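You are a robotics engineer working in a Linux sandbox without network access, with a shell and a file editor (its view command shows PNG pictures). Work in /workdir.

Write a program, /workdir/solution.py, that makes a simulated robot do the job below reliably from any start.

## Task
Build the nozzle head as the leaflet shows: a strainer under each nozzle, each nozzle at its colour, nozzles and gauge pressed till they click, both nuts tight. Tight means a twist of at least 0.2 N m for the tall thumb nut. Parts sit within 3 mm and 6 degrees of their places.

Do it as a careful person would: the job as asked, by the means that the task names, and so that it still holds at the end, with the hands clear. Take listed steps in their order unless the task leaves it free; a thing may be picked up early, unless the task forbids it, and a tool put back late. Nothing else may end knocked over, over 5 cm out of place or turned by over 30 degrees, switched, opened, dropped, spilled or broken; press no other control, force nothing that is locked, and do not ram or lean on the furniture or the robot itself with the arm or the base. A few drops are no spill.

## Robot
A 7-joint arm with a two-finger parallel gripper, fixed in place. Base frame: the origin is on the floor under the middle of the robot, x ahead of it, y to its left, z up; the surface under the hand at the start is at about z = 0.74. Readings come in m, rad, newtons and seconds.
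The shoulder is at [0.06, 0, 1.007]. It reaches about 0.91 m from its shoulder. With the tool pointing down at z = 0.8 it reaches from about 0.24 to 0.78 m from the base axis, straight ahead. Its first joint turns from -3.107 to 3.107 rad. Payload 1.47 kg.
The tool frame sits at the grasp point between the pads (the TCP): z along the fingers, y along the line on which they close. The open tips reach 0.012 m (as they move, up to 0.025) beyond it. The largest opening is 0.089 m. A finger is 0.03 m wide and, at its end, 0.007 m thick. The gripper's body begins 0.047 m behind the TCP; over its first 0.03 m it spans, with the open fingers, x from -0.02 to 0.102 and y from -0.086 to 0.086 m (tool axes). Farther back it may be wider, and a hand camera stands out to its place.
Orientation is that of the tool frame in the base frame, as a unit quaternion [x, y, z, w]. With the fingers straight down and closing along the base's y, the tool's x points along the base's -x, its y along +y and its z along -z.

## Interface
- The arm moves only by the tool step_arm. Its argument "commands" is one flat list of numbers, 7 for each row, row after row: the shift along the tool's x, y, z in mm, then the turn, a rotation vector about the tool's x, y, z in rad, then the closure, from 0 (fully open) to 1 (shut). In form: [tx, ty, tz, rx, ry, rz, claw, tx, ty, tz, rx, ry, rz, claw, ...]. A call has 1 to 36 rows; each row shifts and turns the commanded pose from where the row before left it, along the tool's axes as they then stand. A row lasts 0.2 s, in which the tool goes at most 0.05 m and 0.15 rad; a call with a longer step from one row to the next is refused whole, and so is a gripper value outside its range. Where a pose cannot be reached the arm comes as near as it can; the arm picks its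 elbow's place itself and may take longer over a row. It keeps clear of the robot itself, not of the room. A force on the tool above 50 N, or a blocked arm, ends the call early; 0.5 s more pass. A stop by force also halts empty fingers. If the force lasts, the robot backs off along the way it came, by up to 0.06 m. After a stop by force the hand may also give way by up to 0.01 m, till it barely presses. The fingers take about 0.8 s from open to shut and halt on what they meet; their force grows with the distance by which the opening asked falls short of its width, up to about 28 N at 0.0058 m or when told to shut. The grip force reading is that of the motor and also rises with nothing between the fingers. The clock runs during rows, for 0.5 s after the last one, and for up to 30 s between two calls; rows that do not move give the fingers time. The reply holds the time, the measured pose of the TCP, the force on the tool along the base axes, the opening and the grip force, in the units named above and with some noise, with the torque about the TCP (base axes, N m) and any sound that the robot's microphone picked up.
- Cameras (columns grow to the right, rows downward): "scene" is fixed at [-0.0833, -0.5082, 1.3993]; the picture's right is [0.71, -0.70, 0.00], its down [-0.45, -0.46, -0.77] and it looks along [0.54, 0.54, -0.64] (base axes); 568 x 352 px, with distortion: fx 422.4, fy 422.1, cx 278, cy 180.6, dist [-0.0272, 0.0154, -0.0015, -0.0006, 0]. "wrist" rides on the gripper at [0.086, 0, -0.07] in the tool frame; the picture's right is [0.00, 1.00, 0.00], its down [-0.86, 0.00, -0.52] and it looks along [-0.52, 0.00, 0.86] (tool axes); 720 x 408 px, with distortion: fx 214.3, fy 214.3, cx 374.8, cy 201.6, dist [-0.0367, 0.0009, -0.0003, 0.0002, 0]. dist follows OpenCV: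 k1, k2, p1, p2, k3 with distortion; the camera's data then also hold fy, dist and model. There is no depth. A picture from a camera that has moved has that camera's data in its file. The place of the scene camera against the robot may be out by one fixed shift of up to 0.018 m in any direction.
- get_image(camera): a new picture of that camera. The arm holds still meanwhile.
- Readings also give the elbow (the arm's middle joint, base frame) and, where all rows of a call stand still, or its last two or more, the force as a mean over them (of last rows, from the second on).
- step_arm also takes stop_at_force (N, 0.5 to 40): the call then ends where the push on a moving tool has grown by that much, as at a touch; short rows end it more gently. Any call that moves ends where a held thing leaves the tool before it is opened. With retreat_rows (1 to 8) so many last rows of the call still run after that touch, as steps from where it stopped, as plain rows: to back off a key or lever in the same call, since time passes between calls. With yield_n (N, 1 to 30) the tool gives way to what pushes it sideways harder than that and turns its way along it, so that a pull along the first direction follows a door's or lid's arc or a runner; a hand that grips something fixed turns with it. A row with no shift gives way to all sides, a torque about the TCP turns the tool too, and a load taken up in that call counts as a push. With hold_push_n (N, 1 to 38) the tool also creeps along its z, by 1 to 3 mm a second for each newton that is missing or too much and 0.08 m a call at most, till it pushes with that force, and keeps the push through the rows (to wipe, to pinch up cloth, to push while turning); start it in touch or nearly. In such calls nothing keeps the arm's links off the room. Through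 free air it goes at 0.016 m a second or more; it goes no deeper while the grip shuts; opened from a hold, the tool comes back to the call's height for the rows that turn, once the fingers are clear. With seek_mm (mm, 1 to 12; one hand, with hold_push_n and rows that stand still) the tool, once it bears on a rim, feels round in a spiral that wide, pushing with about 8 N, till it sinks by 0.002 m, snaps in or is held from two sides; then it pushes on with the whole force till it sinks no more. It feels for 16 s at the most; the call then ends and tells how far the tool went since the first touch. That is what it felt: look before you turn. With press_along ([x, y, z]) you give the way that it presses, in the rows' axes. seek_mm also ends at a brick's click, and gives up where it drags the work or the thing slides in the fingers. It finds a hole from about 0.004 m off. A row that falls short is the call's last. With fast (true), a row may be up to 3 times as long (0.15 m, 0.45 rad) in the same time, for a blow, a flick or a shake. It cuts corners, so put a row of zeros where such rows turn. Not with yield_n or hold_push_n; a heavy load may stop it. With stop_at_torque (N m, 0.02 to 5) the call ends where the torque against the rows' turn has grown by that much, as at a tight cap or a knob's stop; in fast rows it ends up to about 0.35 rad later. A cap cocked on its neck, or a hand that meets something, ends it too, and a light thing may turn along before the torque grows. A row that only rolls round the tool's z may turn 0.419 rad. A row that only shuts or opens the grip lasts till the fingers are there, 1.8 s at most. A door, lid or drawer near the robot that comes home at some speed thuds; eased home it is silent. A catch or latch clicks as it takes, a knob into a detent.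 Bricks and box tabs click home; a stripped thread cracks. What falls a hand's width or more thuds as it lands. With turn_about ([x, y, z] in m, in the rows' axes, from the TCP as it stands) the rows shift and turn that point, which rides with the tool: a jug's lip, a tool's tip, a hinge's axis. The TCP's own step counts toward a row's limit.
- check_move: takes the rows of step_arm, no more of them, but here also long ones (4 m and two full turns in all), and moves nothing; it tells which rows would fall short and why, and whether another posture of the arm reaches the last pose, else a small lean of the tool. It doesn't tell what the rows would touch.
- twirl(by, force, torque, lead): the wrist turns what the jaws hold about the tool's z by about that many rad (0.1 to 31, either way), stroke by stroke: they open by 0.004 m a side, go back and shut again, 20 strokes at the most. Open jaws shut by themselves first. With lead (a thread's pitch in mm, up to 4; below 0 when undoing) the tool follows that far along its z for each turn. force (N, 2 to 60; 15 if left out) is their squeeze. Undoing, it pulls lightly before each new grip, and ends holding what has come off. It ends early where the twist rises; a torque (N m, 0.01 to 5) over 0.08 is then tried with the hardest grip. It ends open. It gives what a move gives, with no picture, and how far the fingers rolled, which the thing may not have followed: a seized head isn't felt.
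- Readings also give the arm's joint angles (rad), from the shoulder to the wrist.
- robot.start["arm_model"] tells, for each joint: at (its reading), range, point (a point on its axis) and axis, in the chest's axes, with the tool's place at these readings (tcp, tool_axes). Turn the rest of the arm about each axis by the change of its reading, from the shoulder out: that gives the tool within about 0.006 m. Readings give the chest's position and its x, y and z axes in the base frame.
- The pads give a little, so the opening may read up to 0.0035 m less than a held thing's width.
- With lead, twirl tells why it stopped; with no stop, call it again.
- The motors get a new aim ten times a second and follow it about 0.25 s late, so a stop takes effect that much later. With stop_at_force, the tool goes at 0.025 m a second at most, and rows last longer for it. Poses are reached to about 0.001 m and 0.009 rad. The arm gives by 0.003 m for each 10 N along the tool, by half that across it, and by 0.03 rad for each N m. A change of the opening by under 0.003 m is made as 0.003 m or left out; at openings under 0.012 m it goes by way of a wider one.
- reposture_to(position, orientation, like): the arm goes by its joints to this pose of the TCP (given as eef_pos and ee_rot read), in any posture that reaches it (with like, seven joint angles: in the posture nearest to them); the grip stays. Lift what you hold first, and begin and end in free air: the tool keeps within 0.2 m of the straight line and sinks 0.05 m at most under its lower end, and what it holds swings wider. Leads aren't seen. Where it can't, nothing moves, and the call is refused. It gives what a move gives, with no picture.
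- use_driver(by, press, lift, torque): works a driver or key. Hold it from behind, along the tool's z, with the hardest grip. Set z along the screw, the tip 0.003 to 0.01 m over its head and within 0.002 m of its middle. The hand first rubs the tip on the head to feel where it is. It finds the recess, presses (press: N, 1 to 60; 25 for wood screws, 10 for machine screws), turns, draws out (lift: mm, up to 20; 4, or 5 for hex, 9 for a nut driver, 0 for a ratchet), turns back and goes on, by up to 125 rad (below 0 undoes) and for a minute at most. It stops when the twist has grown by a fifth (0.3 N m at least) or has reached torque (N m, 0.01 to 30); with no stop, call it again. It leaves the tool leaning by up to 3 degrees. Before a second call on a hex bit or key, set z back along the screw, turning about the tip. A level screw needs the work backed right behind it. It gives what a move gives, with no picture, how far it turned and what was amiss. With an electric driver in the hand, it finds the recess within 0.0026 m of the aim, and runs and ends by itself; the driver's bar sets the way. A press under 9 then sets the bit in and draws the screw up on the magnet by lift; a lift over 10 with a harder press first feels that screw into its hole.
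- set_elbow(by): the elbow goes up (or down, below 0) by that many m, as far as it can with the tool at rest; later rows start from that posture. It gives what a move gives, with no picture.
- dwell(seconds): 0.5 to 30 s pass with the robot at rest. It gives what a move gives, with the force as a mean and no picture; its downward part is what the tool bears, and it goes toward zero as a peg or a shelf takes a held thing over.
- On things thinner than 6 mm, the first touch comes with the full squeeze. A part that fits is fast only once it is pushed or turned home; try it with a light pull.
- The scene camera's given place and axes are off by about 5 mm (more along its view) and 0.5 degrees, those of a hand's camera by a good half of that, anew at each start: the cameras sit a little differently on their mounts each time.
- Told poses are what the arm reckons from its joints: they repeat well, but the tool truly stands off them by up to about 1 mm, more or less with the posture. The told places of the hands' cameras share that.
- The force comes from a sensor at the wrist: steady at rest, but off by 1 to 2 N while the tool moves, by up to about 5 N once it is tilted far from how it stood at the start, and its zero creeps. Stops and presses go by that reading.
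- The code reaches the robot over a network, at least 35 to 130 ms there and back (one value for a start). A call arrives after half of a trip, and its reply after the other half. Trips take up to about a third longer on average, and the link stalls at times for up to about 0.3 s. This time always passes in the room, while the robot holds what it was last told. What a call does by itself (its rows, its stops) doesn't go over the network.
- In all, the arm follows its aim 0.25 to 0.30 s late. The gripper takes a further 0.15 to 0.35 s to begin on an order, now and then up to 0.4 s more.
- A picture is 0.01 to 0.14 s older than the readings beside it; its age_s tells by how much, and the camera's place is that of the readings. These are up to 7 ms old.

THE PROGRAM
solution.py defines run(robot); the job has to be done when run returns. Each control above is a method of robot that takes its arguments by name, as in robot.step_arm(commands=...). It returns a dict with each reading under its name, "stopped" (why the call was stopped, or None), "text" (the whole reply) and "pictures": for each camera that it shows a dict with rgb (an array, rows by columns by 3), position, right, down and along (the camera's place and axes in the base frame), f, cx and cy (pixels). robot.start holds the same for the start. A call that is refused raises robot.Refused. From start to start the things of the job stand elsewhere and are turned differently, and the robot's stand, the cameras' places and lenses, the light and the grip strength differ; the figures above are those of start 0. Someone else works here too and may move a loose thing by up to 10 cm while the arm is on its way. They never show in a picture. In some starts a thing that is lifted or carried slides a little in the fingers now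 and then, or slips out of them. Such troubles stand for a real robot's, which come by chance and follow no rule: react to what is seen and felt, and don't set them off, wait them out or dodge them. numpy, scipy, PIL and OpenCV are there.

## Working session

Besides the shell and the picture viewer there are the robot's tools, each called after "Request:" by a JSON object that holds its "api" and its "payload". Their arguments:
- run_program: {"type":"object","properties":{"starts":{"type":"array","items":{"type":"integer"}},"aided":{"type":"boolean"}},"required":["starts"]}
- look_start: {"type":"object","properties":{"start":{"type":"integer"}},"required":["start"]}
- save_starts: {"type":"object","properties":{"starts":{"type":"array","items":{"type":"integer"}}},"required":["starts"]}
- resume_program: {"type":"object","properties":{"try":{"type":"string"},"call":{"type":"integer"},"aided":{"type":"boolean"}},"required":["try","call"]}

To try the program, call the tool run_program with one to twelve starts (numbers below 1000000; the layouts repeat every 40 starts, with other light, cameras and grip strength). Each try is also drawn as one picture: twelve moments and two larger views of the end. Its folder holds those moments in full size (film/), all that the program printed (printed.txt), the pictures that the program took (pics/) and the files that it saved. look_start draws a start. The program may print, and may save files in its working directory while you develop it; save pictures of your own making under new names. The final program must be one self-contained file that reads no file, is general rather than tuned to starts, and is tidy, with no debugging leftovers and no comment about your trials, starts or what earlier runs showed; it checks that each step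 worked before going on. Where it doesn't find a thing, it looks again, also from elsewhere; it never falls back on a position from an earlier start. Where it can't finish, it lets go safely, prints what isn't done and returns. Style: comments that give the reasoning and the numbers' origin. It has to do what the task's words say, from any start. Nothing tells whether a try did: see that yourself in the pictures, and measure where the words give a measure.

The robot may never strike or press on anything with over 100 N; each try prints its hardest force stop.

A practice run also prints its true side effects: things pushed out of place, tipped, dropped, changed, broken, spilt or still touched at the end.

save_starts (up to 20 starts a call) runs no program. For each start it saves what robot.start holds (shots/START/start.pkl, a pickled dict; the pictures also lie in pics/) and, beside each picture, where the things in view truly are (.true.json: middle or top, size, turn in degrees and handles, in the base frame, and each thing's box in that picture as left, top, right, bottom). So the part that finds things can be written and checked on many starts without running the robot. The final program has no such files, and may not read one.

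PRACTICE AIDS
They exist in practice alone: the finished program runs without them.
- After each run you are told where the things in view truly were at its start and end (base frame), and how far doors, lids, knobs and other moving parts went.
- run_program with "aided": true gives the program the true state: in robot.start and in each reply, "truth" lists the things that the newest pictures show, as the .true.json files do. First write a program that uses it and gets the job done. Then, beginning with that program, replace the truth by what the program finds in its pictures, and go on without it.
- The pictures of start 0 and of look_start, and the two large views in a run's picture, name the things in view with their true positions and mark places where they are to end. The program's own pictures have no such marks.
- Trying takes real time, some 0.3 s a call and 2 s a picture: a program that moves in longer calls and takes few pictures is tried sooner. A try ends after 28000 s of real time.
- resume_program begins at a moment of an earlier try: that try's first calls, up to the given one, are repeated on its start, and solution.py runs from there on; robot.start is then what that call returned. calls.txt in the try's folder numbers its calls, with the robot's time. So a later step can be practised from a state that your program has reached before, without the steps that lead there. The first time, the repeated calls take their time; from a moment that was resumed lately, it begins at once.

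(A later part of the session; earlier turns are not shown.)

```bash
cd /workdir; cat src/b_things.py
```

```text
# ----------------------------------------------------------------------------------------------
# The things of the job. All sizes were measured in close, calibrated pictures of the hand camera.
# ----------------------------------------------------------------------------------------------

# Steel and a dial are white where they face the lamps above; elsewhere they take on any shade.
TABLE, DARK, GREY, WHITE, RED, GREEN, BLUE, YELLOW, SHADE, ANY, STEEL, DIAL = range(12)
NOZZLE_COLOURS = {"red": RED, "green": GREEN, "blue": BLUE, "yellow": YELLOW}

# The bar's frame: on the table, midway between the ports, x toward the gauge's socket.
PORTS = (-54.0, -18.0, 18.0, 54.0)
STUDS = (-94.0, 94.0)
SOCKET = 146.0
LABEL_Y, LABEL_Z = 22.0, 29.5
BAR = Shape(
    box(DARK, (-110, 166), (-36, 36), (0, 6.3)),
    box(SHADE, (-110, 166), (-22, 22), (6.3, 41.4), sharp=False), box(GREY, (-110, 166), (-22, 22), (41.4, 41.5)),
    box(YELLOW, (-126, -110), (-8, 8), (17, 33), sharp=False),
    box(RED, (-132, -126), (-7, 7), (18, 32), sharp=False),
    rod(YELLOW, 10, 41.5, 59, SOCKET), disc(DARK, 4.7, 59, SOCKET),
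    *(solid for x in PORTS for solid in (rod(GREY, 8.3, 41.5, 46.2, x, sharp=False),
                                         disc(WHITE, 8.3, 46.2, x), disc(DARK, 6.25, 46.2, x))),
    *(solid for x in STUDS for solid in (rod(ANY, 7.5, 41.5, 48, x, sharp=False),
                                         rod(ANY, 4, 48, 73, x, sharp=False))))
PLATE = Shape(box(SHADE, (-106, 106), (-18, 18), (0, 7.9), sharp=False), box(DARK, (-106, 106), (-18, 18), (7.9, 8)),
              *(disc(SHADE, 10.75, 8, x) for x in PORTS), *(disc(ANY, 4.5, 8, x) for x in STUDS))
LEAFLET = Shape(box(WHITE, (-210, 210), (0, 3), (0, 297)))  # A3, on its lower edge
LEAFLET_LEAN = turn(X, deg(-27))
LEAFLET_BULK = Shape(box(ANY, (-213, 213), (-3, 175), (0, 300)))  # with the prop behind it

# Round parts stand on their frame's origin, the way up in which they are fitted.
STRAINER = Shape(rod(WHITE, 5.8, 0, 4.5), rod(DARK, 5.6, 4.5, 21.5), rod(WHITE, 5.8, 21.5, 26),
                 disc(DARK, 3.7, 0), disc(DARK, 3.7, 26))
# A bright mesh shows as white where it faces the lamps; against something dark, only the top shows.
STRAINER_BRIGHT = Shape(rod(WHITE, 5.8, 0, 26), *STRAINER.solids[3:])
STRAINER_TOP = Shape(rod(ANY, 5.6, 0, 21.5), STRAINER.solids[2], STRAINER.solids[4])
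NUT = Shape(rod(YELLOW, 8.3, 0, 15), rod(YELLOW, 13.2, 15, 26), disc(DARK, 4.2, 26), disc(DARK, 4.2, 0))
GAUGE = Shape(rod(YELLOW, 4, 0, 14), rod(YELLOW, 7, 14, 21), rod(STEEL, 20, 21, 40),
              disc(DIAL, 19.9, 40, sharp=False), disc(DIAL, 19.9, 21, sharp=False))


def nozzle_shape(colour):
    return Shape(rod(colour, 13, 0, 5.5), rod(colour, 10, 5.5, 28.5), disc(ANY, 8.5, 0),
                 rod(WHITE, 4, 28.5, 35), rod(WHITE, 2.5, 35, 41))


def dots(xs, ys):
    return np.stack(grid(xs, ys), 1).astype(float)


def ring(radius):
    return radius * turn(Z, deg(np.arange(0, 360, 45)))[:, :2, 0]


def blob(colour, z, radius, weight=1.0):
    """Marks for a patch of colour of about that radius, with none of it around."""
    return [(colour, weight, z, ring(0.6 * radius)), (colour, -weight, z, ring(1.5 * radius + 5))]


# Marks tell Chart.peaks how a thing looks from above: colour, weight, height and points in plan
# about its middle. The bar's hold with or without the plate on it.
BAR_MARKS = [(TABLE, -1, 20, dots(np.linspace(-117, 139, 8), [-20, 20])),
             (TABLE, 1, 0, dots(np.linspace(-117, 139, 6), [-48, 48])),
             (WHITE, 0.5, 40, dots([103, 113, 143], [-15, 15])),
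             (YELLOW, 1, 52, dots([123, 135], [-6, 6])), (YELLOW, 0.5, 20, dots([-138, -133], [0]))]
PLATE_MARKS = [(DARK, 1, 14, dots(np.linspace(-100, 100, 11), [-12, 12])),
               (DARK, -0.7, 14, dots(np.linspace(-100, 100, 6), [-25, 25])),
               (DARK, -0.3, 14, dots([-115, 115], [-10, 10]))]
LEAFLET_MARKS = [(TABLE, -1.5, 0, dots(np.linspace(-204, 204, 9), [5, 30, 70])),
                 (TABLE, 1, 0, dots(np.linspace(-204, 204, 9), [-6])),
                 (TABLE, 1, 0, dots([-218, 218], [5, 15, 25]))]


def resting(shape, tilt, height=0.0):
    """A thing tilted by that angle, on a surface that high, with its middle over the origin."""
    pose = turn(Y, tilt) @ shift(-shape.middle)
    return shift((height - shape.lowest(pose)) * Z) @ pose


@dataclass(eq=False)
class Thing:
    name: str
    shape: Shape
    marks: list = ()            # one set for each way in which it can show on a chart
    rests: list = ()            # the poses in which it comes to rest
    standing: tuple = ()        # how it can look when it stands, if not just like its shape
    lying: tuple = ()           # and when it lies
    reversible: bool = False    # whether its two ends are alike
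    sure: float = 0.4           # the least score that counts as seen from near by
    width: float = 0.0          # between the pads
    shank: tuple = ()           # the stretch of its axis where it is that wide
    floor: float = 1.5          # the fingers keep above this height on it while it is fitted
    slant: float = 0.0          # how far the hand may lean while it is fitted
    topple: float = -1.0        # up to this tilt it rights itself when let go on the table
    seat_z: float = 0.0         # its height on the bar once fitted
    entry: float = 0.0          # how far above that it can first touch
    pose: np.ndarray = None     # where it was last seen
    seat: np.ndarray = None     # its place in the bar's frame once fitted

    def looks(self, pose):
        return (self.standing if is_upright(pose) else self.lying) or (self.shape,)

    @property
    def is_round(self):
        return self.shape.round.all()

    @property
    def is_polished(self):
        return STEEL in self.shape.colour

    @property
    def middle(self):
        return carry(self.pose, self.shape.middle[None])[0]

    @property
    def parking_tilts(self):
        """The tilts at which it may be let go on the table."""
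        standing = np.unique(np.linspace(-self.topple, self.topple, 13)) if self.topple >= 0 else []
        return [*standing, *(sign * np.arccos(rest[2, 2]) for rest in self.rests if not is_upright(rest) for sign in (1, -1))]

    @property
    def spot(self):
        """The level frame on the table under its middle."""
        return shift(self.middle * (X + Y)) @ turn(Z, heading(self.pose[:3, 1]) - np.pi / 2)


def rests(shape, *tilts):
    return [resting(shape, deg(tilt)) for tilt in tilts]


# A strainer stands on the table or 8 mm up in its block, and the gauge's block holds it as high.
# The odd tilts are those at which two rims touch the table. A part topples when its middle passes
# over the rim of its foot: 24 degrees for a strainer, 27 for a nut, 35 for a nozzle, and the
# gauge on its thin stem at once; a third is kept in hand.

def new_strainer():
    marks = [blob(WHITE, 26, 5.8) + blob(TABLE, 14, 5, -0.5),                   # standing on the table
             blob(WHITE, 34, 5.8) + [(DARK, 0.4, 16, ring(16))],                # in its block
             blob(TABLE, 6, 7, -1)]                                             # lying
    return Thing("strainer", STRAINER, marks, rests(STRAINER, 0, 90) + [resting(STRAINER, 0, 8)],
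                 standing=(STRAINER, STRAINER_TOP), lying=(STRAINER, STRAINER_BRIGHT), reversible=True, sure=0.35,
                 width=11.6, shank=(0, 26), floor=15, slant=deg(36), topple=deg(16), seat_z=34, entry=12)


def new_nozzle(name):
    shape = nozzle_shape(NOZZLE_COLOURS[name])
    return Thing(name + " nozzle", shape, [blob(NOZZLE_COLOURS[name], 14, 11)], rests(shape, 0, 97), sure=0.5,
                 width=20, shank=(5.5, 28.5), topple=deg(23), seat_z=42.3, entry=18)


def new_plate():
    return Thing("keeper plate", PLATE, [PLATE_MARKS], [resting(PLATE, 0, 12), resting(PLATE, 0)], sure=0.25,
                 width=36, shank=(0, 8), floor=-3, slant=deg(11), topple=0.0, seat_z=48, entry=26)


def new_nut():
    return Thing("thumb nut", NUT, [blob(YELLOW, 20, 13)], rests(NUT, 0, 73, 90, 180), sure=0.5,
                 width=26.4, shank=(15, 26), floor=16.5, topple=deg(18), seat_z=56, entry=17)


def new_gauge():
    return Thing("gauge", GAUGE, [blob(WHITE, 40, 18), blob(WHITE, 26, 14)],
                 rests(GAUGE, 0, 56, 90, 180) + [resting(GAUGE, 0, 8)], sure=0.4,
                 width=40, shank=(21, 40), slant=deg(59), seat_z=46, entry=13)
```

```bash
cd /workdir; cat src/c_vision.py
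```

```text
# ----------------------------------------------------------------------------------------------
# Seeing
# ----------------------------------------------------------------------------------------------

# Typical RGB against the table's, where there is one. Only the direction of the change across an
# edge is used.
SWATCHES = np.array([(1, 1, 1), (0.25, 0.28, 0.38), (0.95, 1.05, 1.35), (1.3, 1.4, 1.7), (1.1, 0.3, 0.3),
                     (0.25, 0.7, 0.45), (0.2, 0.5, 1.2), (1.2, 0.95, 0.35), (0.15, 0.1, 0.03), *[(np.nan,) * 3] * 3])


def tone_of(rgb):
    """For each pixel: log(R/G), log(B/G) and its log brightness."""
    logs = np.log(rgb.astype(np.float32) + 4)  # the 4 keeps grain in the blacks from looking coloured
    return np.stack([logs[..., 0] - logs[..., 1], logs[..., 2] - logs[..., 1], logs.mean(-1)], -1)


def ramp(values, zero, one):
    return np.clip((values - zero) / (one - zero), 0, 1)


def colours_of(red, blue, light):
    """How much each pixel is of each colour, from 0 to 1. The three parts of the tone come less
    the table's, which takes out the camera's cast and exposure. The ramps span the gaps between
    the tones that the parts show, lit and shaded. Brass pales where it is brightly lit."""
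    lit = ramp(light, -2.4, -1.9)
    white = ramp(light + 2 * blue, 0.05, 0.35) * ramp(blue, -0.02, 0.05) * ramp(np.abs(red), 0.3, 0.2)
    return {TABLE: (ramp(np.abs(red - 0.01), 0.10, 0.05) * ramp(np.abs(blue + 0.04), 0.14, 0.09)
                    * ramp(np.abs(light + 0.2), 0.7, 0.45)),
            DARK: ramp(light, -0.25, -0.85),
            WHITE: white,
            RED: ramp(red, 0.4, 0.7) * ramp(blue, -1.4, -1.0) * lit,
            GREEN: ramp(red, -0.25, -0.45) * ramp(blue, 0.25, 0.1) * lit,
            BLUE: ramp(blue, 0.33, 0.5) * ramp(red, -0.1, -0.25) * lit,
            YELLOW: (ramp(0.5 * light - blue, 0.17, 0.33) * ramp(blue, -0.04, -0.12)
                     * ramp(np.abs(red - 0.15), 0.35, 0.25))}


def sample(image, pixels):
    """The image at any array of pixel positions; 0 outside it."""
    flat = np.clip(pixels, -9, 9999).astype(np.float32).reshape(-1, pixels.shape[-2], 2)
    values = cv2.remap(image, flat, None, cv2.INTER_LINEAR)
    return values.reshape(pixels.shape[:-1] + image.shape[2:]).astype(np.float32)


class Camera:
    """What all pictures of the hand camera share: its true seat on the mount, and the table's hue."""

    def __init__(self):
        self.mount, self.table_hue, self.table_light = np.eye(4), None, None

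    def learn_table(self, views):
        """The table is the yellowest of the large areas: start among the pixels with least blue
        and move to the nearest peak of hues."""
        tones = np.concatenate([tone_of(view.rgb[::4, ::4])[view.clear[::4, ::4] > 0] for view in views])
        hues = tones[tones[:, 2] > 4.3, :2]
        self.table_hue = np.median(hues[hues[:, 1] < np.percentile(hues[:, 1], 25)], 0)
        for _ in range(10):
            self.table_hue = hues[length(hues - self.table_hue) < 0.05].mean(0)
        self.table_light = np.median(tones[length(tones[:, :2] - self.table_hue) < 0.04, 2])


class View:
    """One picture, undistorted and split into colours. `blind` holds spheres that block the view."""

    def __init__(self, camera, picture, blind):
        self.camera = camera
        self.lens = np.array([[picture["f"], 0, picture["cx"]], [0, picture["fy"], picture["cy"]], [0, 0, 1.0]])
        self.told = shift(from_base(picture["position"]))
        self.told[:3, :3] = np.array([picture["right"], picture["down"], picture["along"]]).T
        height, width = picture["rgb"].shape[:2]
        maps = cv2.initUndistortRectifyMap(self.lens, np.array(picture["dist"]), None, self.lens,
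                                           (width, height), cv2.CV_32FC1)
        self.rgb = cv2.remap(picture["rgb"], *maps, cv2.INTER_CUBIC)

        self.clear = np.zeros((height, width), np.uint8)
        self.clear[2:int(0.85 * height), 2:-2] = 255  # the gripper's body fills the last rows
        for *centre, radius in blind[carry(inverse(self.pose), blind[:, :3])[:, 2] > 15]:
            self.hide(centre + (radius + 2.5) * BALL)

    @cached_property
    def colours(self):
        """The share of each colour in each pixel. The exposure is read off the table."""
        camera, tone = self.camera, tone_of(self.rgb)
        tone[..., :2] -= camera.table_hue
        on_table = (length(tone[..., :2]) < 0.04) & (np.abs(tone[..., 2] - camera.table_light) < 0.5)
        tone[..., 2] -= np.median(tone[on_table, 2]) if on_table.mean() > 0.05 else camera.table_light
        return {colour: (255 * share).astype(np.uint8) for colour, share in colours_of(*cv2.split(tone)).items()}

    @property
    def pose(self):
        return self.told @ self.camera.mount

    def project(self, points, mount=None):
        local = carry(inverse(self.pose if mount is None else self.told @ mount), points) @ self.lens.T
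        return local[..., :2] / np.maximum(local[..., 2:], 1e-3)

    def hide(self, points):
        """Rules out the pixels that a convex body with these points covers."""
        ahead = points[carry(inverse(self.pose), points)[:, 2] > 12]
        if len(ahead) > 2:
            cv2.fillConvexPoly(self.clear, cv2.convexHull(self.project(ahead).astype(np.int32)), 0)

    def sees(self, points):
        return sample(self.clear, self.project(points)) / 255

    def edges(self, shape, pose, reach):
        """Looks for the shape's visible colour edges within `reach` pixels of where they should be.
        Gives the shape's points, the picture's normals and pixels for them, and weights."""
        eye = place(inverse(pose) @ self.pose)
        points, tangents = shape.edges(eye, 1.5)
        across = np.cross(points - eye, tangents)
        across *= 0.5 / length(across)[:, None]
        before, after = (shape.cast(eye, points + side * across - eye)[0] for side in (-1, 1))
        colour = np.append(shape.colour, TABLE)
        keep = (colour[before] != colour[after]) & (colour[before] != ANY) & (colour[after] != ANY)
        keep &= shape.cast(eye, points - eye)[1] > 1 - 1.0 / length(points - eye)
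        keep &= self.sees(carry(pose, points)) > 0.99
        if keep.sum() < 2:
            return np.zeros((0, 3)), np.zeros((0, 2)), np.zeros((0, 2)), np.zeros(0)
        points, tangents, across = points[keep], tangents[keep], across[keep]
        change = SWATCHES[colour[after[keep]]] - SWATCHES[colour[before[keep]]]

        pixels = self.project(carry(pose, points))
        along = self.project(carry(pose, points + 0.1 * tangents)) - pixels
        along /= length(along)[:, None] + 1e-9
        normals = along[:, ::-1] * [1, -1]
        normals *= np.sign(((self.project(carry(pose, points + across)) - pixels) * normals).sum(1))[:, None]
        steps = np.arange(-reach - 1, reach + 1.01, 0.5)
        line = pixels[:, None] + steps[:, None] * normals[:, None]
        profile = sum(sample(self.rgb, line + k * along[:, None]) for k in (-1, 0, 1)) / 3
        rise = profile[:, 2:] - profile[:, :-2]
        slope = (rise * (change / length(change)[:, None])[:, None]).sum(2)
        slope = np.where(np.isnan(slope), length(rise), slope)
        left, middle, right, steps = slope[:, :-2], slope[:, 1:-1], slope[:, 2:], steps[2:-2]
        peaks = np.where((middle >= left) & (middle > right), middle, 0)
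        best = np.arange(len(points)), (peaks * np.exp(-0.5 * (steps / reach) ** 2)).argmax(1)
        bend = np.minimum(left[best] - 2 * middle[best] + right[best], -1e-6)
        offsets = steps[best[1]] + np.clip(0.25 * (left[best] - right[best]) / bend, -0.5, 0.5)
        # Grain alone gives slopes of a few grey levels a pixel; a clean edge gives 30 and more.
        return points, normals, pixels + offsets[:, None] * normals, np.clip((peaks[best] - 6) / 24, 0, 1)


BALL = np.array([d / length(np.array(d)) for d in itertools.product((-1, 0, 1), repeat=3) if any(d)])


def refine(shape, pose, views, calibrate=False, reaches=(4, 3, 2, 1.5, 1.5)):
    """Slides and turns a thing on the table until its edges lie on those in the pictures (robust
    Gauss-Newton). With calibrate, the camera's seat is fitted too. Gives a score and the pose.
    The score is the share of the edges that were found within a pixel, taken in the direction in
    which it is least: a long thing that is slid along itself still matches most of its edges."""
    camera, pivot = views[0].camera, carry(pose, shape.middle[None])[0]
    spread = np.array([5, 5, max(0.05, 5 / shape.radius)] + ([4, 4, 4, 0.01, 0.01, 0.01] if calibrate else []))
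    first_mount, values = camera.mount, np.zeros(len(spread))

    def unpack(values):
        seat = np.eye(4)
        if calibrate:
            seat[:3, 3], seat[:3, :3] = values[3:6], Rotation.from_rotvec(values[6:]).as_matrix()
        return nudge(pivot, *values[:3]) @ pose, first_mount @ seat

    def misses(values):
        moved, mount = unpack(values)
        return np.concatenate([((view.project(carry(moved, points), mount) - pixels) * normals).sum(1)
                               for view, (points, normals, pixels, _) in zip(views, marks)])

    for reach in reaches:
        marks = [view.edges(shape, unpack(values)[0], reach) for view in views]
        strength, miss = np.concatenate([mark[3] for mark in marks]), misses(values)
        rates = np.array([(misses(values + 0.01 * unit) - miss) / 0.01 for unit in np.diag(spread)]).T
        step = np.zeros(len(spread))
        for softness in reach * np.array([2, 1, 0.5, 0.3, 0.3, 0.3, 0.3]):
            weights = strength / (1 + ((miss + rates @ step) / softness) ** 2) ** 2
            step = np.linalg.solve((rates.T * weights) @ rates + np.eye(len(spread)),
                                   -(rates.T * weights) @ miss - values / spread)
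        values = values + step * spread
        camera.mount = unpack(values)[1]
    found = (strength > 0.2) & (np.abs(misses(values)) < 1)
    moves = rates[:, :2 if shape.round.all() else 3]
    # The 250 stands for about ten more edges that were not found, so that a few prove nothing.
    shares = np.linalg.eigvals(np.linalg.solve(moves.T @ moves + 250 * np.eye(moves.shape[1]), (moves.T * found) @ moves))
    return shares.real.min(), unpack(values)[0]


def template(shape, eye, up):
    """How a round part stands out, seen from the eye: points in its frame and, for each colour,
    weights that are positive on its solids of that colour and negative just around them."""
    sight = shape.middle - eye
    across = np.cross(sight, Z + 1e-4 * X)
    axes = np.array([across, np.cross(across, sight)])
    axes /= length(axes)[:, None]
    half = np.abs((shape.frame - shape.middle) @ axes.T).max(0) + 3
    spacing = np.sqrt(half.prod() * 4 / 1100)
    u, v = (np.arange(-h, h, spacing) for h in half)
    points = shape.middle + np.stack(grid(u, v), 1) @ axes
    solid, depth = shape.cast(eye, points - eye)
    colour = np.append(shape.colour, TABLE)[solid]
    shiny = colour >= STEEL
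    if shiny.any():
        hits = eye + (points[shiny] - eye) * depth[shiny, None]
        colour[shiny] = np.where(shape.distance(hits + up) > 0.4, WHITE, ANY)
    solid[colour == ANY] = -1
    weights, total = {}, 1e-6
    for index in np.unique(solid[solid >= 0]):
        inside = solid == index
        own = colour[inside][0]
        near = cv2.dilate(inside.reshape(len(u), -1).astype(np.uint8), np.ones((5, 5), np.uint8)).ravel() > 0
        around = near & (colour != own) & (colour != ANY)
        # By the root of the area, so that a tip or a hole still has a say beside a large body.
        say = np.sqrt(inside.sum())
        weights[own] = weights.get(own, 0) + say * (inside / inside.sum() - around / max(around.sum(), 1))
        total += say
    return points, {colour: w / total for colour, w in weights.items()}


def likeness(shape, pose, view, moves):
    """How well the picture shows the part in its pose, after each of some small moves; 1 at best."""
    points, weights = template(shape, place(inverse(pose) @ view.pose), pose[2, :3])
    pixels = view.project(carry(moves @ pose, points))
    return sum((sample(view.colours[colour], pixels) @ w for colour, w in weights.items()), np.zeros(len(moves))) / 255


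def align(part, pose, views, steps, spare=0, rise=False):
    """Climbs to the best mean likeness by sliding the part, turning it if it lies and, with rise,
    raising or lowering it. The `spare` worst views are left out, as something may be in the way."""
    shape, score = part.shape, 0.0
    for step in steps:
        spread = step * np.array([-1, 0, 1])
        dx, dy, dyaw, dz = grid(spread, spread, [0] if is_upright(pose) else spread / shape.radius, spread if rise else [0])
        moves = shift(np.outer(dz, Z)) @ nudge(carry(pose, shape.middle[None])[0], dx, dy, dyaw)
        scores = np.array([[likeness(look, pose, view, moves) for view in views] for look in part.looks(pose)])
        scores = np.sort(scores, 1)[:, spare:].mean(1).max(0)
        score, pose = scores.max(), moves[scores.argmax()] @ pose
    return score, pose


def best_views(views, points, count):
    """The nearest views that show these points well."""
    shares = np.array([view.sees(points).mean() for view in views])
    costs = np.array([length(place(view.pose) - points.mean(0)) for view in views]) / (shares + 1e-3) ** 3
    return [views[k] for k in np.argsort(costs)[:count] if shares[k] > 0.1 and costs[k] < 4 * costs.min()]


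def recognise(thing, guess, views):
    """The best account of the pictures near a guess, over all the ways in which the thing can
    rest: a score and a pose. The guess is a level frame on the table under the thing's middle."""
    shape, views = thing.shape, best_views(views, carry(guess @ thing.rests[0], thing.shape.frame), 3)
    if not views:
        return 0.0, guess @ thing.rests[0]
    if not thing.is_round:
        finals = [refine(shape, guess @ rest, views, reaches=(8, 6, 4, 3, 2, 1.5)) for rest in thing.rests]
        return max(finals, key=lambda final: final[0])
    tries = [align(thing, guess @ turn(Z, yaw) @ rest, views, (4, 2)) for rest in thing.rests
             for yaw in ([0.0] if is_upright(rest) else deg(np.arange(0, 360, 30)))]
    tries.sort(key=lambda attempt: -attempt[0])
    finals = [align(thing, pose, views, (2, 2, 1, 1, 0.5, 0.5, 0.25)) for _, pose in tries[:4]]
    return max(finals, key=lambda final: final[0])


def follow(thing, pose, view):
    """The score and pose of a thing that should show within a few mm of that pose."""
    if thing.is_round:
        return align(thing, pose, [view], (2, 1, 1, 0.5, 0.5, 0.25))
    return refine(thing.shape, pose, [view])


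def read_labels(bar, views):
    """The colours of the labels on the bar's flank, port by port, or None if they are in doubt."""
    votes = np.zeros((len(PORTS), len(NOZZLE_COLOURS)))
    for view, side in itertools.product(views, (-1, 1)):
        eye = place(inverse(bar.pose) @ view.pose)
        for port, x in enumerate(PORTS):
            if side * eye[1] - LABEL_Y > 0.15 * length(eye - x * X):
                patch = np.stack(grid(x + np.arange(-10, 11, 2), [side * LABEL_Y], LABEL_Z + np.arange(-3, 4)), 1)
                points = carry(bar.pose, patch)
                votes[port] += [(sample(view.colours[colour], view.project(points)) * view.sees(points)).mean() / 255
                                for colour in NOZZLE_COLOURS.values()]
    orders = sorted(itertools.permutations(range(len(PORTS))), key=lambda order: -np.trace(votes[:, order]))
    best, next_best = (np.trace(votes[:, order]) for order in orders[:2])
    return [list(NOZZLE_COLOURS)[k] for k in orders[0]] if best - next_best > 0.3 + 0.1 * best else None


class Chart:
    """Pictures laid over each other on level planes. What truly lies in a plane falls on the same
    cell in all of them; the rest is smeared."""
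    CELL = 2.5
    LOW, HIGH = np.array([-300.0, -750.0]), np.array([950.0, 950.0])
    SIZE = tuple(((HIGH - LOW) / CELL).astype(int))

    def __init__(self, views):
        self.views, self.layers = views, {}

    @classmethod
    def spots(cls, rows, columns):
        return np.stack([cls.LOW[0] + cls.CELL * columns, cls.LOW[1] + cls.CELL * rows, 0.0 * rows], -1)

    @classmethod
    def cells(cls, points):
        return (points[..., :2] - cls.LOW) / cls.CELL

    @classmethod
    def warp(cls, view, image, z):
        plane = np.array([[cls.CELL, 0, cls.LOW[0]], [0, cls.CELL, cls.LOW[1]], [0, 0, z], [0, 0, 1]])
        to_pixel = view.lens @ inverse(view.pose)[:3] @ plane
        warped = cv2.warpPerspective(image, to_pixel, cls.SIZE, flags=cv2.INTER_LINEAR | cv2.WARP_INVERSE_MAP)
        return warped.astype(np.float32) / 255

    @classmethod
    def nearness(cls, view):
        """How much a view has to say about each cell: most under the camera, nothing behind it."""
        x, y = (cls.LOW[k] + cls.CELL * np.arange(cls.SIZE[k], dtype=np.float32) - view.pose[k, 3] for k in (0, 1))
        x, y, height = x[None].astype(np.float32), y[:, None].astype(np.float32), float(view.pose[2, 3])
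        a, b, c = view.pose[:3, 2].tolist()
        return (a * x + b * y > c * height) * (200 ** 2 / (x * x + y * y + height ** 2)) ** 2

    def layer(self, colour, z):
        if (colour, z) not in self.layers:
            total, weight = 0.0, 1e-4
            for view in self.views:
                say = self.warp(view, view.clear, z) * self.nearness(view)
                total, weight = total + say * self.warp(view, view.colours[colour], z), weight + say
            self.layers[colour, z] = total / weight
        return self.layers[colour, z]

    def peaks(self, marks, allowed, count, apart, yaws):
        """The best of the allowed places for a thing with these marks, as level frames."""
        best, best_yaw = np.full(self.SIZE[::-1], -9, np.float32), np.zeros(self.SIZE[::-1])
        pad = int(max(length(points).max() for *_, points in marks) / self.CELL) + 2
        padded = [np.pad(cv2.blur(self.layer(colour, z), (3, 3)), pad) * (weight / len(points))
                  for colour, weight, z, points in marks]
        for yaw in yaws:
            score = np.zeros_like(best)
            for layer, (*_, points) in zip(padded, marks):
                for i, j in pad + np.round(points @ turn(Z, yaw)[:2, :2].T / self.CELL).astype(int):
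                    score += layer[j:j + self.SIZE[1], i:i + self.SIZE[0]]
            best_yaw[score > best] = yaw
            best = np.maximum(best, score)
        best[~allowed], found = -9, []
        while len(found) < count and best.max() > 0.1:
            row, column = np.unravel_index(best.argmax(), best.shape)
            found.append(shift(self.spots(row, column)) @ turn(Z, best_yaw[row, column]))
            cv2.circle(best, (int(column), int(row)), int(apart / self.CELL), -9, -1)
        return found
```

```bash
cd /workdir; cat src/d_arm.py
```

```text
# ----------------------------------------------------------------------------------------------
# The arm
# ----------------------------------------------------------------------------------------------

FULL_GAP = 88.8
CAMERA = np.array([86.0, 0.0, -70.0])


class Trouble(Exception):
    """A step did not work out; the caller looks again and tries anew, or gives up."""


class Missing(Exception):
    """The job cannot be finished."""


def tip_reach(gap):
    """How far the fingertips stand beyond the TCP; they swing on links (read off the hand camera)."""
    return np.interp(gap, [0, 13, 26, 44, 62, 88.8], [24.6, 25.2, 25.1, 23.7, 20.2, 12.3])


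def hand_spheres(gap):
    """The hand as rows of x, y, z and radius in the tool frame: the data sheet's sizes, and the
    camera, its stalk and the box opposite as the scene camera shows them."""
    tip, pad = tip_reach(gap), gap / 2
    spheres = [(92, 0, -81, 21), (60, 0, -110, 12), (-45, 0, -112, 22), (-45, 0, -140, 22),
               (0, 0, -135, 42), (0, 0, -180, 45), (0, 0, -220, 48)]
    for side in (1, -1):
        spheres += [(x, side * (pad + y), tip, 0) for x in (-15, 15) for y in (0, 7)]
        spheres += [(x, side * (pad + 3.5), tip - z, 3.5) for x in (-11.5, -4, 4, 11.5) for z in (3.5, 12)]
        spheres += [(x, side * (pad + 5.5), tip - z, 5.5) for x in (-9.5, 0, 9.5) for z in (23, 33)]
        spheres += [(x, side * (pad + 9), tip - 46, 9) for x in (-7, 7)]
        spheres += [(0, side * (pad + 17), tip - 63, 15), (0, side * (45 + pad / 2), -64, 18),
                    (0, side * 12, -68, 22), (0, side * 35, -68, 22), (0, side * 18, -100, 33)]
    return np.array(spheres, float)


def thing_spheres(shape, pose):
    """Spheres along a thing's longest side that roughly cover it."""
    size = shape.high - shape.low
    radius = np.sort(size)[1] / 2
    along = np.linspace(-1, 1, int(size.max() / radius) + 1) * (size.max() / 2 - 0.7 * radius)
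    centres = shape.middle + np.outer(along, np.eye(3)[size.argmax()])
    return np.c_[carry(pose, centres), np.full(len(along), 1.1 * radius)]


class Kinematics:
    """The arm's model from robot.start, for stacks of postures."""

    def __init__(self, start):
        model, chest = start["arm_model"], np.array(start["chest axes"]).T
        base = np.array(start["chest position"])
        self.zero = np.array(model["at"])
        self.limits = np.array(model["range"])
        self.points = from_base(np.array(model["point"]) @ chest.T + base)
        self.axes = np.array(model["axis"]) @ chest.T
        self.axes /= length(self.axes)[:, None]
        self.tool = shift(from_base(chest @ model["tcp"] + base))
        self.tool[:3, :3] = Rotation.from_matrix(chest @ np.array(model["tool_axes"]).T).as_matrix()

    def forward(self, joints):
        """The tool's poses, and a point on each joint's axis with that axis."""
        link, points, axes = np.tile(np.eye(4), (len(joints), 1, 1)), [], []
        for point, axis, angle in zip(self.points, self.axes, (joints - self.zero).T):
            points.append(link[:, :3, :3] @ point + place(link))
            axes.append(link[:, :3, :3] @ axis)
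            link = link @ shift(point) @ turn(axis, angle) @ shift(-point)
        return link @ self.tool, np.stack(points, 1), np.stack(axes, 1)

    def solve(self, poses):
        """Postures with the elbow straight up (third joint at 0), and which of them are sound."""
        bearing = heading(place(poses))
        joints = np.tile([0.0, 0.3, 0.0, 1.9, 0.0, 1.0, 0.0], (len(poses), 1))
        joints[:, 0] = bearing
        joints[:, 6] = wrap(bearing - heading(poses[:, :3, 1]) - np.pi / 2)
        lever = 300.0  # mm of miss that count as much as one radian
        for _ in range(25):
            tool, points, axes = self.forward(joints)
            twist = Rotation.from_matrix(poses[:, :3, :3] @ np.swapaxes(tool[:, :3, :3], 1, 2)).as_rotvec()
            miss = np.hstack([(place(poses) - place(tool)) / lever, twist])
            if length(miss).max() < 1e-4:
                break
            rates = np.concatenate([np.cross(axes, place(tool)[:, None] - points) / lever, axes], 2)
            rates[:, 2] = 0
            normal = np.swapaxes(rates, 1, 2) @ rates + 1e-3 * np.eye(6)
            step = (rates @ np.linalg.solve(normal, miss[..., None]))[..., 0]
            joints += step / np.maximum(1, np.abs(step).max(1, keepdims=True) / 0.4)
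        joints[:, 6] = wrap(joints[:, 6])
        # Near a stop of the roll, a stretched elbow or a straight wrist, the arm swings its elbow
        # about on its own, so such postures are left out.
        low, high = self.limits.T + [[0.03], [-0.03]]
        low[[3, 4, 5, 6]], high[[4, 6]] = (0.55, -1.9, 0.25, -2.8), (1.9, 2.8)
        return joints, (length(miss) < 1e-3) & ((joints > low) & (joints < high)).all(1)


class Arm:
    """The robot's controls in this file's units. Rows are relative to the commanded pose, which
    is therefore tracked as `aim`, beside the measured `pose`."""

    def __init__(self, robot):
        self.robot = robot
        self.kinematics = Kinematics(robot.start)
        self.closure, self.snapped = 0.0, False
        self.read(robot.start)
        self.aim = self.pose

    def read(self, reply):
        self.pose = shift(from_base(reply["eef_pos"]))
        self.pose[:3, :3] = Rotation.from_quat(reply["ee_rot"]).as_matrix()
        self.joints = np.array(reply["joint angles"])
        self.gap = 1000.0 * reply["finger_gap"]
        self.snapped |= bool(re.search(r"heard:.*(snap|click)", reply["text"]))
        return reply

    def call(self, control, **arguments):
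        try:
            return self.read(getattr(self.robot, control)(**arguments))
        except self.robot.Refused as refusal:
            raise Trouble(f"the arm refused a move ({refusal})") from None

    def rows(self, moves, **options):
        commands = [float(value) for move in moves for value in (*move, self.closure)]
        reply = self.call("step_arm", commands=commands, **options)
        self.aim = shift(place(self.pose) - place(self.aim)) @ self.aim
        return reply

    def slide(self, offset, yaw=0.0, touch=None, step=15.0):
        """A straight move, with a turn about the vertical. With touch (N) it ends on contact.
        Says whether it was cut short."""
        count = int(np.clip(np.ceil(max(length(offset) / step, abs(yaw) / 0.1)), 1, 36))
        shares = np.linspace(0, 1, count + 1)
        poses = shift(np.outer(shares, offset)) @ nudge(place(self.aim), 0, 0, yaw * shares) @ self.aim
        steps = inverse(poses[:-1]) @ poses[1:]
        moves = np.hstack([place(steps), Rotation.from_matrix(steps[:, :3, :3]).as_rotvec()])
        self.aim = poses[-1]
        return bool(self.rows(moves, **({"stop_at_force": touch} if touch else {}))["stopped"])

    def slide_to(self, pose, **options):
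        """Goes by the measured pose, which takes out the arm's standing error."""
        yaw = wrap(heading(pose[:3, 1]) - heading(self.pose[:3, 1]))
        return self.slide(place(pose) - place(self.pose), yaw, **options)

    def push_down(self, force, seconds, **options):
        down = self.aim[:3, :3].T @ -Z
        return self.rows([np.zeros(6)] * int(5 * seconds), hold_push_n=force,
                         press_along=down.tolist(), **options)

    def open_to(self, gap):
        closure = float(np.clip(1 - gap / FULL_GAP, 0, 1))
        if abs(closure - self.closure) > 0.01:
            self.closure = closure
            self.rows([np.zeros(6)])

    def twirl(self, **options):
        reply = self.call("twirl", **options)
        self.aim, self.closure = self.pose, float(np.clip(1 - self.gap / FULL_GAP, 0, 1))
        return reply

    def swing(self, joints, pose):
        """A move by the joints. Long ones are refused, so they go in hops."""
        hops = int(np.ceil((np.abs(joints - self.joints) / [1, 1, 1, 1, 1, 1, 1.7]).max() + 1e-6))
        postures = np.linspace(self.joints, joints, hops + 1)[1:]
        for posture, target in zip(postures, [*self.kinematics.forward(postures)[0][:-1], pose]):
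            reply = self.call("reposture_to", position=((place(target) + ORIGIN) / 1000).tolist(),
                              orientation=Rotation.from_matrix(target[:3, :3]).as_quat().tolist(),
                              like=posture.tolist())
            self.aim = target
            if reply["stopped"] or length(place(self.pose) - place(target)) > 4:
                self.aim = self.pose
                raise Trouble("a move was cut short")
```

```bash
cd /workdir; cat src/e_world.py
```

```text
# ----------------------------------------------------------------------------------------------
# What stands where, and how the arm can work among it
# ----------------------------------------------------------------------------------------------

HOVER = 50.0    # the hand comes straight down, and leaves straight up, by this much
SPINS = turn(Z, deg(np.arange(0, 360, 15)))
# Beyond these leans the camera, or the box opposite it, comes down to the table.
LEANS = deg(np.array([-58, -50, -42, -35, -28, -20, -10, 0, 10, 20, 26, 32]))


class World:
    CLUTTER = 20.0      # the two blocks and the plate's rest are 12 to 22 mm high
    ELBOW_ROOM = 490.0  # this near the shoulder there is open space above the table's height

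    def __init__(self):
        self.column = Thing("robot", Shape(rod(ANY, 70, -200, 330)), pose=np.eye(4))
        self.bar = Thing("bar", BAR, [BAR_MARKS], [shift(-BAR.middle * X)], sure=0.3)
        self.leaflet = Thing("leaflet", LEAFLET, [LEAFLET_MARKS], [LEAFLET_LEAN], sure=0.35)
        self.strainers = [new_strainer() for _ in PORTS]
        self.nozzles = [new_nozzle(name) for name in NOZZLE_COLOURS]
        self.nuts = [new_nut() for _ in STUDS]
        self.plate, self.gauge = new_plate(), new_gauge()
        self.parts = [*self.strainers, *self.nozzles, self.plate, *self.nuts, self.gauge]
        self.spots = Chart.spots(*np.indices(Chart.SIZE[::-1]))
        self.bare = self.table = np.ones(Chart.SIZE[::-1], bool)
        self.to_clutter = self.to_wall = np.full(Chart.SIZE[::-1], 999, np.float32)

    def things(self, *but):
        return [thing for thing in (self.column, self.bar, self.leaflet, *self.parts)
                if thing.pose is not None and thing not in but]

    def move(self, thing, pose):
        thing.pose = pose
        for part in self.parts:
            if part.seat is not None:
                part.pose = self.bar.pose @ part.seat

    def footprints(self, things, margin):
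        """The cells that lie under the things or within the margin of them."""
        cells = np.zeros(self.table.shape, np.uint8)
        for thing in things:
            outline = cv2.convexHull(Chart.cells(carry(thing.pose, thing.shape.frame)).round().astype(np.int32))
            cv2.fillConvexPoly(cells, outline, 1)
        return self.depth(cells == 0) <= margin

    @staticmethod
    def depth(cells):
        """How far each cell lies inside a region."""
        return np.minimum(cv2.distanceTransform(cells.astype(np.uint8), cv2.DIST_L2, 5), 999) * Chart.CELL

    @staticmethod
    def hull(cells):
        outline = cv2.convexHull(cv2.findNonZero(cells.astype(np.uint8)))
        return cv2.fillConvexPoly(np.zeros(cells.shape, np.uint8), outline, 1) > 0

    def map_table(self, chart):
        """The table is the hull of the large bare patches. A wall may rise from any edge of it
        but the one toward the robot."""
        self.bare = chart.layer(TABLE, 0) > 0.35
        _, patch, stats, _ = cv2.connectedComponentsWithStats((self.depth(self.bare) > 10).astype(np.uint8))
        large = (stats[patch, cv2.CC_STAT_AREA] * Chart.CELL ** 2 > 150 ** 2) & (patch > 0)
        if not large.any():
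            raise Trouble("no table is in view")
        self.table = self.depth(~self.hull(large)) <= 10
        room = self.hull(self.table | (length(self.spots) < self.ELBOW_ROOM))
        self.to_wall = self.depth(room) - self.depth(~room)

    def map_clutter(self):
        """Whatever is neither bare table nor a part is kept clear of, too."""
        parts = [part for part in self.parts if part.pose is not None]
        self.to_clutter = self.depth(self.bare | self.footprints(parts, 12))

    def distance(self, points, *but):
        """How far each point is from the nearest known thing, up to 150 mm."""
        flat = points.reshape(-1, 3)
        gaps = np.full(len(flat), 150.0)
        for thing in self.things(*but):
            local = carry(inverse(thing.pose), flat)
            near = np.maximum(thing.shape.low - local, local - thing.shape.high).max(1) < np.minimum(gaps, 100)
            if near.any():
                gaps[near] = np.minimum(gaps[near], thing.shape.distance(local[near]))
        return gaps.reshape(points.shape[:-1])

    def risk(self, centres, radii, room, *but):
        """The price of each row of spheres: it grows as they come nearer than `room` to a thing
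        or to clutter, or pass beyond the table, and is endless where they would touch a thing."""
        gap = (self.distance(centres, *but) - radii).min(1)
        cells = Chart.cells(centres)
        clutter = np.hypot(sample(self.to_clutter, cells), np.maximum(centres[..., 2] - self.CLUTTER, 0))
        overhang = (radii - sample(self.to_wall, cells)) * (centres[..., 0] > 0)
        price = (3 * np.maximum(1 - gap / room, 0) + 3 * np.maximum(1 - (clutter - radii).min(1) / (room / 3), 0)
                 + np.maximum(overhang.max(1), 0) / 4)
        return np.where((gap > 0.5) & ((centres[..., 2] - radii).min(1) > 0.5), price, np.inf)

    def sightings(self, thing, chart, count=1):
        """Where the chart's pictures may show so many things of a kind, as scores and poses, best
        first. Places that other things take up are left out."""
        allowed = (self.depth(self.table) > 10) & (length(self.spots) < 880) & ~self.footprints(self.things(thing), 3)
        yaws = [0.0] if thing.is_round else deg(np.arange(0, 360, 4))
        seeds = []
        for marks in thing.marks:
            for seed in chart.peaks(marks, allowed, 4 + 2 * count, min(thing.shape.radius, 30), yaws):
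                if all(length(place(seed) - place(other)) > 6 for other in seeds):
                    seeds.append(seed)
        finds = []
        for score, pose in sorted((recognise(thing, seed, chart.views) for seed in seeds), key=lambda find: -find[0]):
            middle = carry(pose, thing.shape.middle[None])
            apart = all(length(middle - carry(other, thing.shape.middle[None])) > 18 for _, other in finds)
            if score > 0.5 * thing.sure and apart and self.distance(middle, thing)[0] > 4:
                finds.append((score, pose))
        return finds

    def free_spots(self, part, count):
        """Level frames on bare table where the arm works with ease, those near the part first."""
        spots = self.spots[::8, ::8].reshape(-1, 3)
        spots = spots[(np.abs(length(spots) - 450) < 130) & self.table[::8, ::8].ravel()]
        room = np.minimum(sample(self.to_clutter, Chart.cells(spots[None]))[0], self.distance(spots + 10 * Z, part))
        cost = length(spots - place(part.pose)) / 100 + np.maximum(part.shape.radius + 65 - room, 0) / 10
        chosen = []
        for _ in range(count):
            chosen.append(spots[cost.argmin()])
            cost[length(spots - chosen[-1]) < 50] = np.inf
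        return shift(np.array(chosen))


def best_grip(part, slant, rests):
    """Where the pads best take a part when they come at it with that slant and must stay off the
    ground in each of the given poses. Gives the tool's pose in the part's frame, and the length
    of the line that they hold."""
    tip = tip_reach(part.width)
    side, height = grid(np.arange(-16.0, 17, 2), np.arange(-9.5, part.shape.high[2] + 10))
    grips = shift(np.stack([side, 0 * side, height], 1)) @ hand_down(0, slant) @ shift(-tip * Z)

    def on_pad(points, inset):
        x, _, z = np.moveaxis(carry(inverse(grips), points), -1, 0)
        return (np.abs(x) <= 15 - inset) & (z <= tip - inset)

    line = np.outer(np.arange(*part.shank, 0.5), Z)
    held = 0.5 * on_pad(line, 1.5).sum(1)
    for _, centre, (radius, _, half), is_round, _ in part.shape.solids:
        if is_round and radius > part.width / 2 + 1:  # a flange must stay out from between the pads
            chord = np.sqrt(radius ** 2 - part.width ** 2 / 4)
            flange = np.stack(grid(np.linspace(-chord, chord, 9), [0], centre[2] + np.array([-half, half])), 1)
            held[on_pad(flange, -0.9).any(1)] = 0
    corners = carry(grips, np.array([(-15, 0, tip), (15, 0, tip)]))
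    spare = np.min([carry(rest, corners)[..., 2].min(1) for rest in rests], 0)
    held[spare < 1.4] = 0
    off_centre = np.abs(carry(inverse(grips), line.mean(0)[None])[:, 0, 0])
    best = np.argmax(np.minimum(held, 20) + 0.05 * spare - 0.1 * off_centre - 99 * (held == 0))
    return grips[best], held[best]


@dataclass
class Plan:
    grip: np.ndarray    # the tool in the part's frame
    pick: np.ndarray    # the tool where it takes the part
    goal: np.ndarray    # the part where it is let go


class Planner:
    """Chooses the arm's poses and ways by their price: risk first, then ease."""

    def __init__(self, arm, world):
        self.arm, self.world, self.kinematics = arm, world, arm.kinematics
        self.load = np.zeros((0, 4))  # spheres around what the hand holds, in the tool frame

    def spheres(self, gap):
        return np.vstack([hand_spheres(gap), self.load])

    def body(self, joints, spheres):
        """The hand's and the forearm's spheres in each posture. The large ones are only roughly
        known, so they get 5 mm more."""
        tool, points, _ = self.kinematics.forward(joints)
        forearm = points[:, 3:4] + np.array([0.6, 0.8, 1.0])[:, None] * (points[:, 5:6] - points[:, 3:4])
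        radii = np.r_[spheres[:, 3], 55, 55, 55]
        return np.concatenate([carry(tool, spheres[:, :3]), forearm], 1), radii + 5 * (radii > 14)

    def prices(self, poses, spheres, *but, rise=0.0, room=12.0):
        """The price of standing in each pose and, with rise, of going up from it; and the postures."""
        joints, sound = self.kinematics.solve(poses)
        if rise:
            above, also = self.kinematics.solve(shift(rise * Z) @ poses)
            sound &= also & (np.abs(above - joints).max(1) < 0.6)
        price = np.full(len(poses), np.inf)
        if sound.any():
            centres, radii = self.body(joints[sound], spheres)
            price[sound] = np.max([self.world.risk(centres + up * Z, radii, room, *but)
                                   for up in np.linspace(0, rise, 3 if rise else 1)], 0)
        # A stretched elbow and a sharply turned wrist leave little room for corrections.
        return price + 2 * np.maximum(0.8 - joints[:, 3], 0) + 0.2 * np.abs(joints[:, 4]), joints

    def effort(self, joints):
        return 0.15 * np.abs(joints - self.arm.joints).max(-1)

    def route(self, target):
        """Postures and poses on the way to the target: straight there if that is clear, else
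        over points raised above either end or drawn in toward the robot."""
        ends = np.array([self.arm.pose, target])
        tucked = [shift([*(min(1, 400 / length(place(end)[:2])) * place(end)[:2]), 230])
                  @ hand_down(heading(end[:3, 1]) - np.pi / 2) for end in ends]
        poses = np.concatenate([ends, shift(50 * Z) @ ends, shift(110 * Z) @ ends, tucked])
        joints, sound = self.kinematics.solve(poses)
        if not sound[1]:
            raise Trouble("a pose is out of reach")
        joints[0], sound[0] = self.arm.joints, True
        poses, joints, spheres = poses[sound], joints[sound], self.spheres(self.arm.gap)

        def risks(postures):
            # A collision is given a finite price, so that the arm can always leave where it is.
            return np.minimum(self.world.risk(*self.body(postures, spheres), 25.0), 500)

        own, legs = risks(joints), np.zeros((len(joints),) * 2)
        for a, b in itertools.combinations(range(len(joints)), 2):
            span = np.abs(joints[a] - joints[b])
            worst = risks(np.linspace(joints[a], joints[b], 4 + int(40 * span[:6].max() + 6 * span[6]))).max()
            added = worst - own[[k for k in (a, b) if k < 2]].max(initial=0)
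            legs[a, b] = 1 + span.max() + 3 * max(added, 0)
            if (a, b) == (0, 1) and added < 0.2:
                return [(joints[1], target)]
        price, before = shortest_path(legs, directed=False, indices=0, return_predecessors=True)
        if price[1] > 300:
            raise Trouble("no clear way leads there")
        stops = [1]
        while before[stops[0]] != 0:
            stops.insert(0, before[stops[0]])
        return [(joints[k], poses[k]) for k in stops]

    def outlook(self, thing, eyes):
        """A pose from which the camera sees the thing from near by, unhindered, and from another
        side than the given eyes did."""
        target, away = thing.middle, 80 + 0.25 * thing.shape.radius
        azimuth, lean, back = grid(deg(np.arange(0, 360, 20)), deg(np.array([-45, -30, -15, 0, 15])), [0, 50])
        aside = 70 if len(self.load) else 0  # to see past what the hand holds
        poses = shift(target) @ hand_down(azimuth, lean) @ shift(-np.stack([15 + 0 * back, aside + 0 * back, away + back], 1))
        price, joints = self.prices(poses, self.spheres(self.arm.gap), room=30.0)
        sights = carry(poses, CAMERA[None])[:, 0] - target
        lines = target + np.linspace(0.15, 1, 12)[:, None] * sights[:, None]
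        price += 3 * (self.world.distance(lines, thing, *self.world.parts * (thing is self.world.bar)).min(1) < 8)
        sights /= length(sights)[:, None]
        price += self.effort(joints) + back / 50 + 4 * np.abs(np.arccos(sights[:, 2]) - deg(33))
        for eye in eyes:
            apart = np.arccos(np.clip(sights @ (eye - target) / length(eye - target), -1, 1))
            price += 5 * np.maximum(deg(50) - apart, 0)
        if not np.isfinite(price.min()):
            raise Trouble(f"the {thing.name} cannot be looked at")
        return poses[price.argmin()]

    @staticmethod
    def opening(part):
        return part.width + (16 if is_upright(part.pose) else 30)

    def picks(self, part, tilts, ground, slant_limit=np.pi):
        """The ways to take the part as it rests and then hold it at one of the tilts, with the
        ground so far above its lowest point: price, tilt, grip and pick, cheapest first."""
        tilt_now = 0.0 if part.pose[2, 2] > 0.999 else np.arccos(np.clip(part.pose[2, 2], -1, 1))
        if not part.is_round:
            starts = [(0.0, part.pose @ SPINS[::12], np.zeros(2))]
        elif is_upright(part.pose):
            starts = [(tilt_now, part.pose @ SPINS, np.zeros(len(SPINS)))]
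        else:
            # The closing fingers turn a lying part square to them, so they may come askew.
            skews = deg(np.array([0, -12, 12, -24, 24, -36, 36]))
            if part.reversible:
                skews = np.r_[skews, skews + np.pi]
            lying, skews = nudge(part.middle, 0, 0, skews) @ part.pose, wrap(2 * skews) / 2
            starts = [(tilt_now, lying, np.abs(skews)), (-tilt_now, lying @ turn(Z, np.pi), np.abs(skews))]
        ways = []
        for (before, poses, skews), lean, tilt in itertools.product(starts, LEANS, tilts):
            slant, lean_after = wrap(lean + before), wrap(lean + before - tilt)
            if abs(slant) <= slant_limit + 1e-3 and LEANS[0] - 0.01 < lean_after < LEANS[-1] + 0.01:
                under = part.shape.lowest(part.pose) if part.pose[2, 2] > 0.999 and not part.is_round else 0.0
                grip, held = best_grip(part, slant, [resting(part.shape, before, under), resting(part.shape, tilt, -ground)])
                if held >= 4:
                    price = abs(lean) + abs(lean_after) + 12 / held + 6 * skews
                    ways.append((tilt, grip, poses @ grip, price))
        if not ways:
            return []
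        prices, joints = self.prices(np.concatenate([way[2] for way in ways]), hand_spheres(self.opening(part)), part,
                                     rise=HOVER)
        prices = (prices + self.effort(joints)).reshape(len(ways), -1) + [way[3] for way in ways]
        offers = [(price.min(), tilt, grip, picks[price.argmin()])
                  for (tilt, grip, picks, _), price in zip(ways, prices) if np.isfinite(price.min())]
        return sorted(offers, key=lambda offer: offer[0])

    def seating(self, part, grip, seat, roll=None):
        """The price of the best way round to hold a part on its seat, and its pose then."""
        goals = self.world.bar.pose @ seat @ (SPINS if part.is_round else SPINS[::12])
        price, joints = self.prices(goals @ grip, hand_spheres(part.width + 10), part, rise=part.entry + HOVER)
        price += self.effort(joints) / 2 if roll is None else np.abs(joints[:, 6] - roll)
        return price.min(), goals[price.argmin()]

    def parking(self, part, grip, tilt):
        """The price of the best free place to set a part down at that tilt, and its pose there."""
        spots = self.world.free_spots(part, 6)
        goals = (spots[:, None] @ SPINS[::2]).reshape(-1, 4, 4) @ resting(part.shape, tilt)
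        price, joints = self.prices(goals @ grip, hand_spheres(part.width + 20), part, rise=HOVER, room=25.0)
        price += self.effort(joints) / 2 + np.repeat(0.15 * np.arange(len(spots)), len(SPINS[::2]))
        price += 4 * abs(tilt) if abs(tilt) < deg(40) else 7
        # A part that still lies is best stood up next if its top points away from the robot.
        price += np.maximum(-(goals[:, :3, 2] * place(goals)).sum(1) / length(place(goals)), 0)
        return price.min(), goals[price.argmin()]

    def pressing(self, part):
        """The pose in which the shut fingertips rest on the middle of a fitted part's top."""
        slants = LEANS[np.abs(LEANS) < deg(30)]
        tips = shift(part.shape.high[2] * Z) @ hand_down(0, slants)
        tips = tips @ shift(np.outer(15 * np.sign(slants), X) - tip_reach(0) * Z)  # their lower corner
        poses = (part.pose @ SPINS[:, None] @ tips).reshape(-1, 4, 4)
        price, joints = self.prices(poses, hand_spheres(0), part, rise=HOVER)
        price += self.effort(joints) + np.tile(4 * np.abs(slants), len(SPINS))
        return poses[price.argmin()]

    def plan_fitting(self, part, seat):
        """The cheapest way to carry a part straight to its seat, and its price."""
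        best = np.inf, None
        for price, _, grip, pick in self.picks(part, [0.0], part.floor - 1.5, part.slant):
            more, goal = self.seating(part, grip, seat) if price < best[0] else (np.inf, None)
            if price + more < best[0]:
                best = price + more, Plan(grip, pick, goal)
        return best

    def plan_staging(self, part):
        """The cheapest way to stand a part up within easy reach or, failing that, to lay it there."""
        best = np.inf, None
        for price, tilt, grip, pick in self.picks(part, part.parking_tilts, 0.0):
            more, goal = self.parking(part, grip, tilt) if price < best[0] else (np.inf, None)
            if price + more < best[0]:
                best = price + more, Plan(grip, pick, goal)
        return best
```

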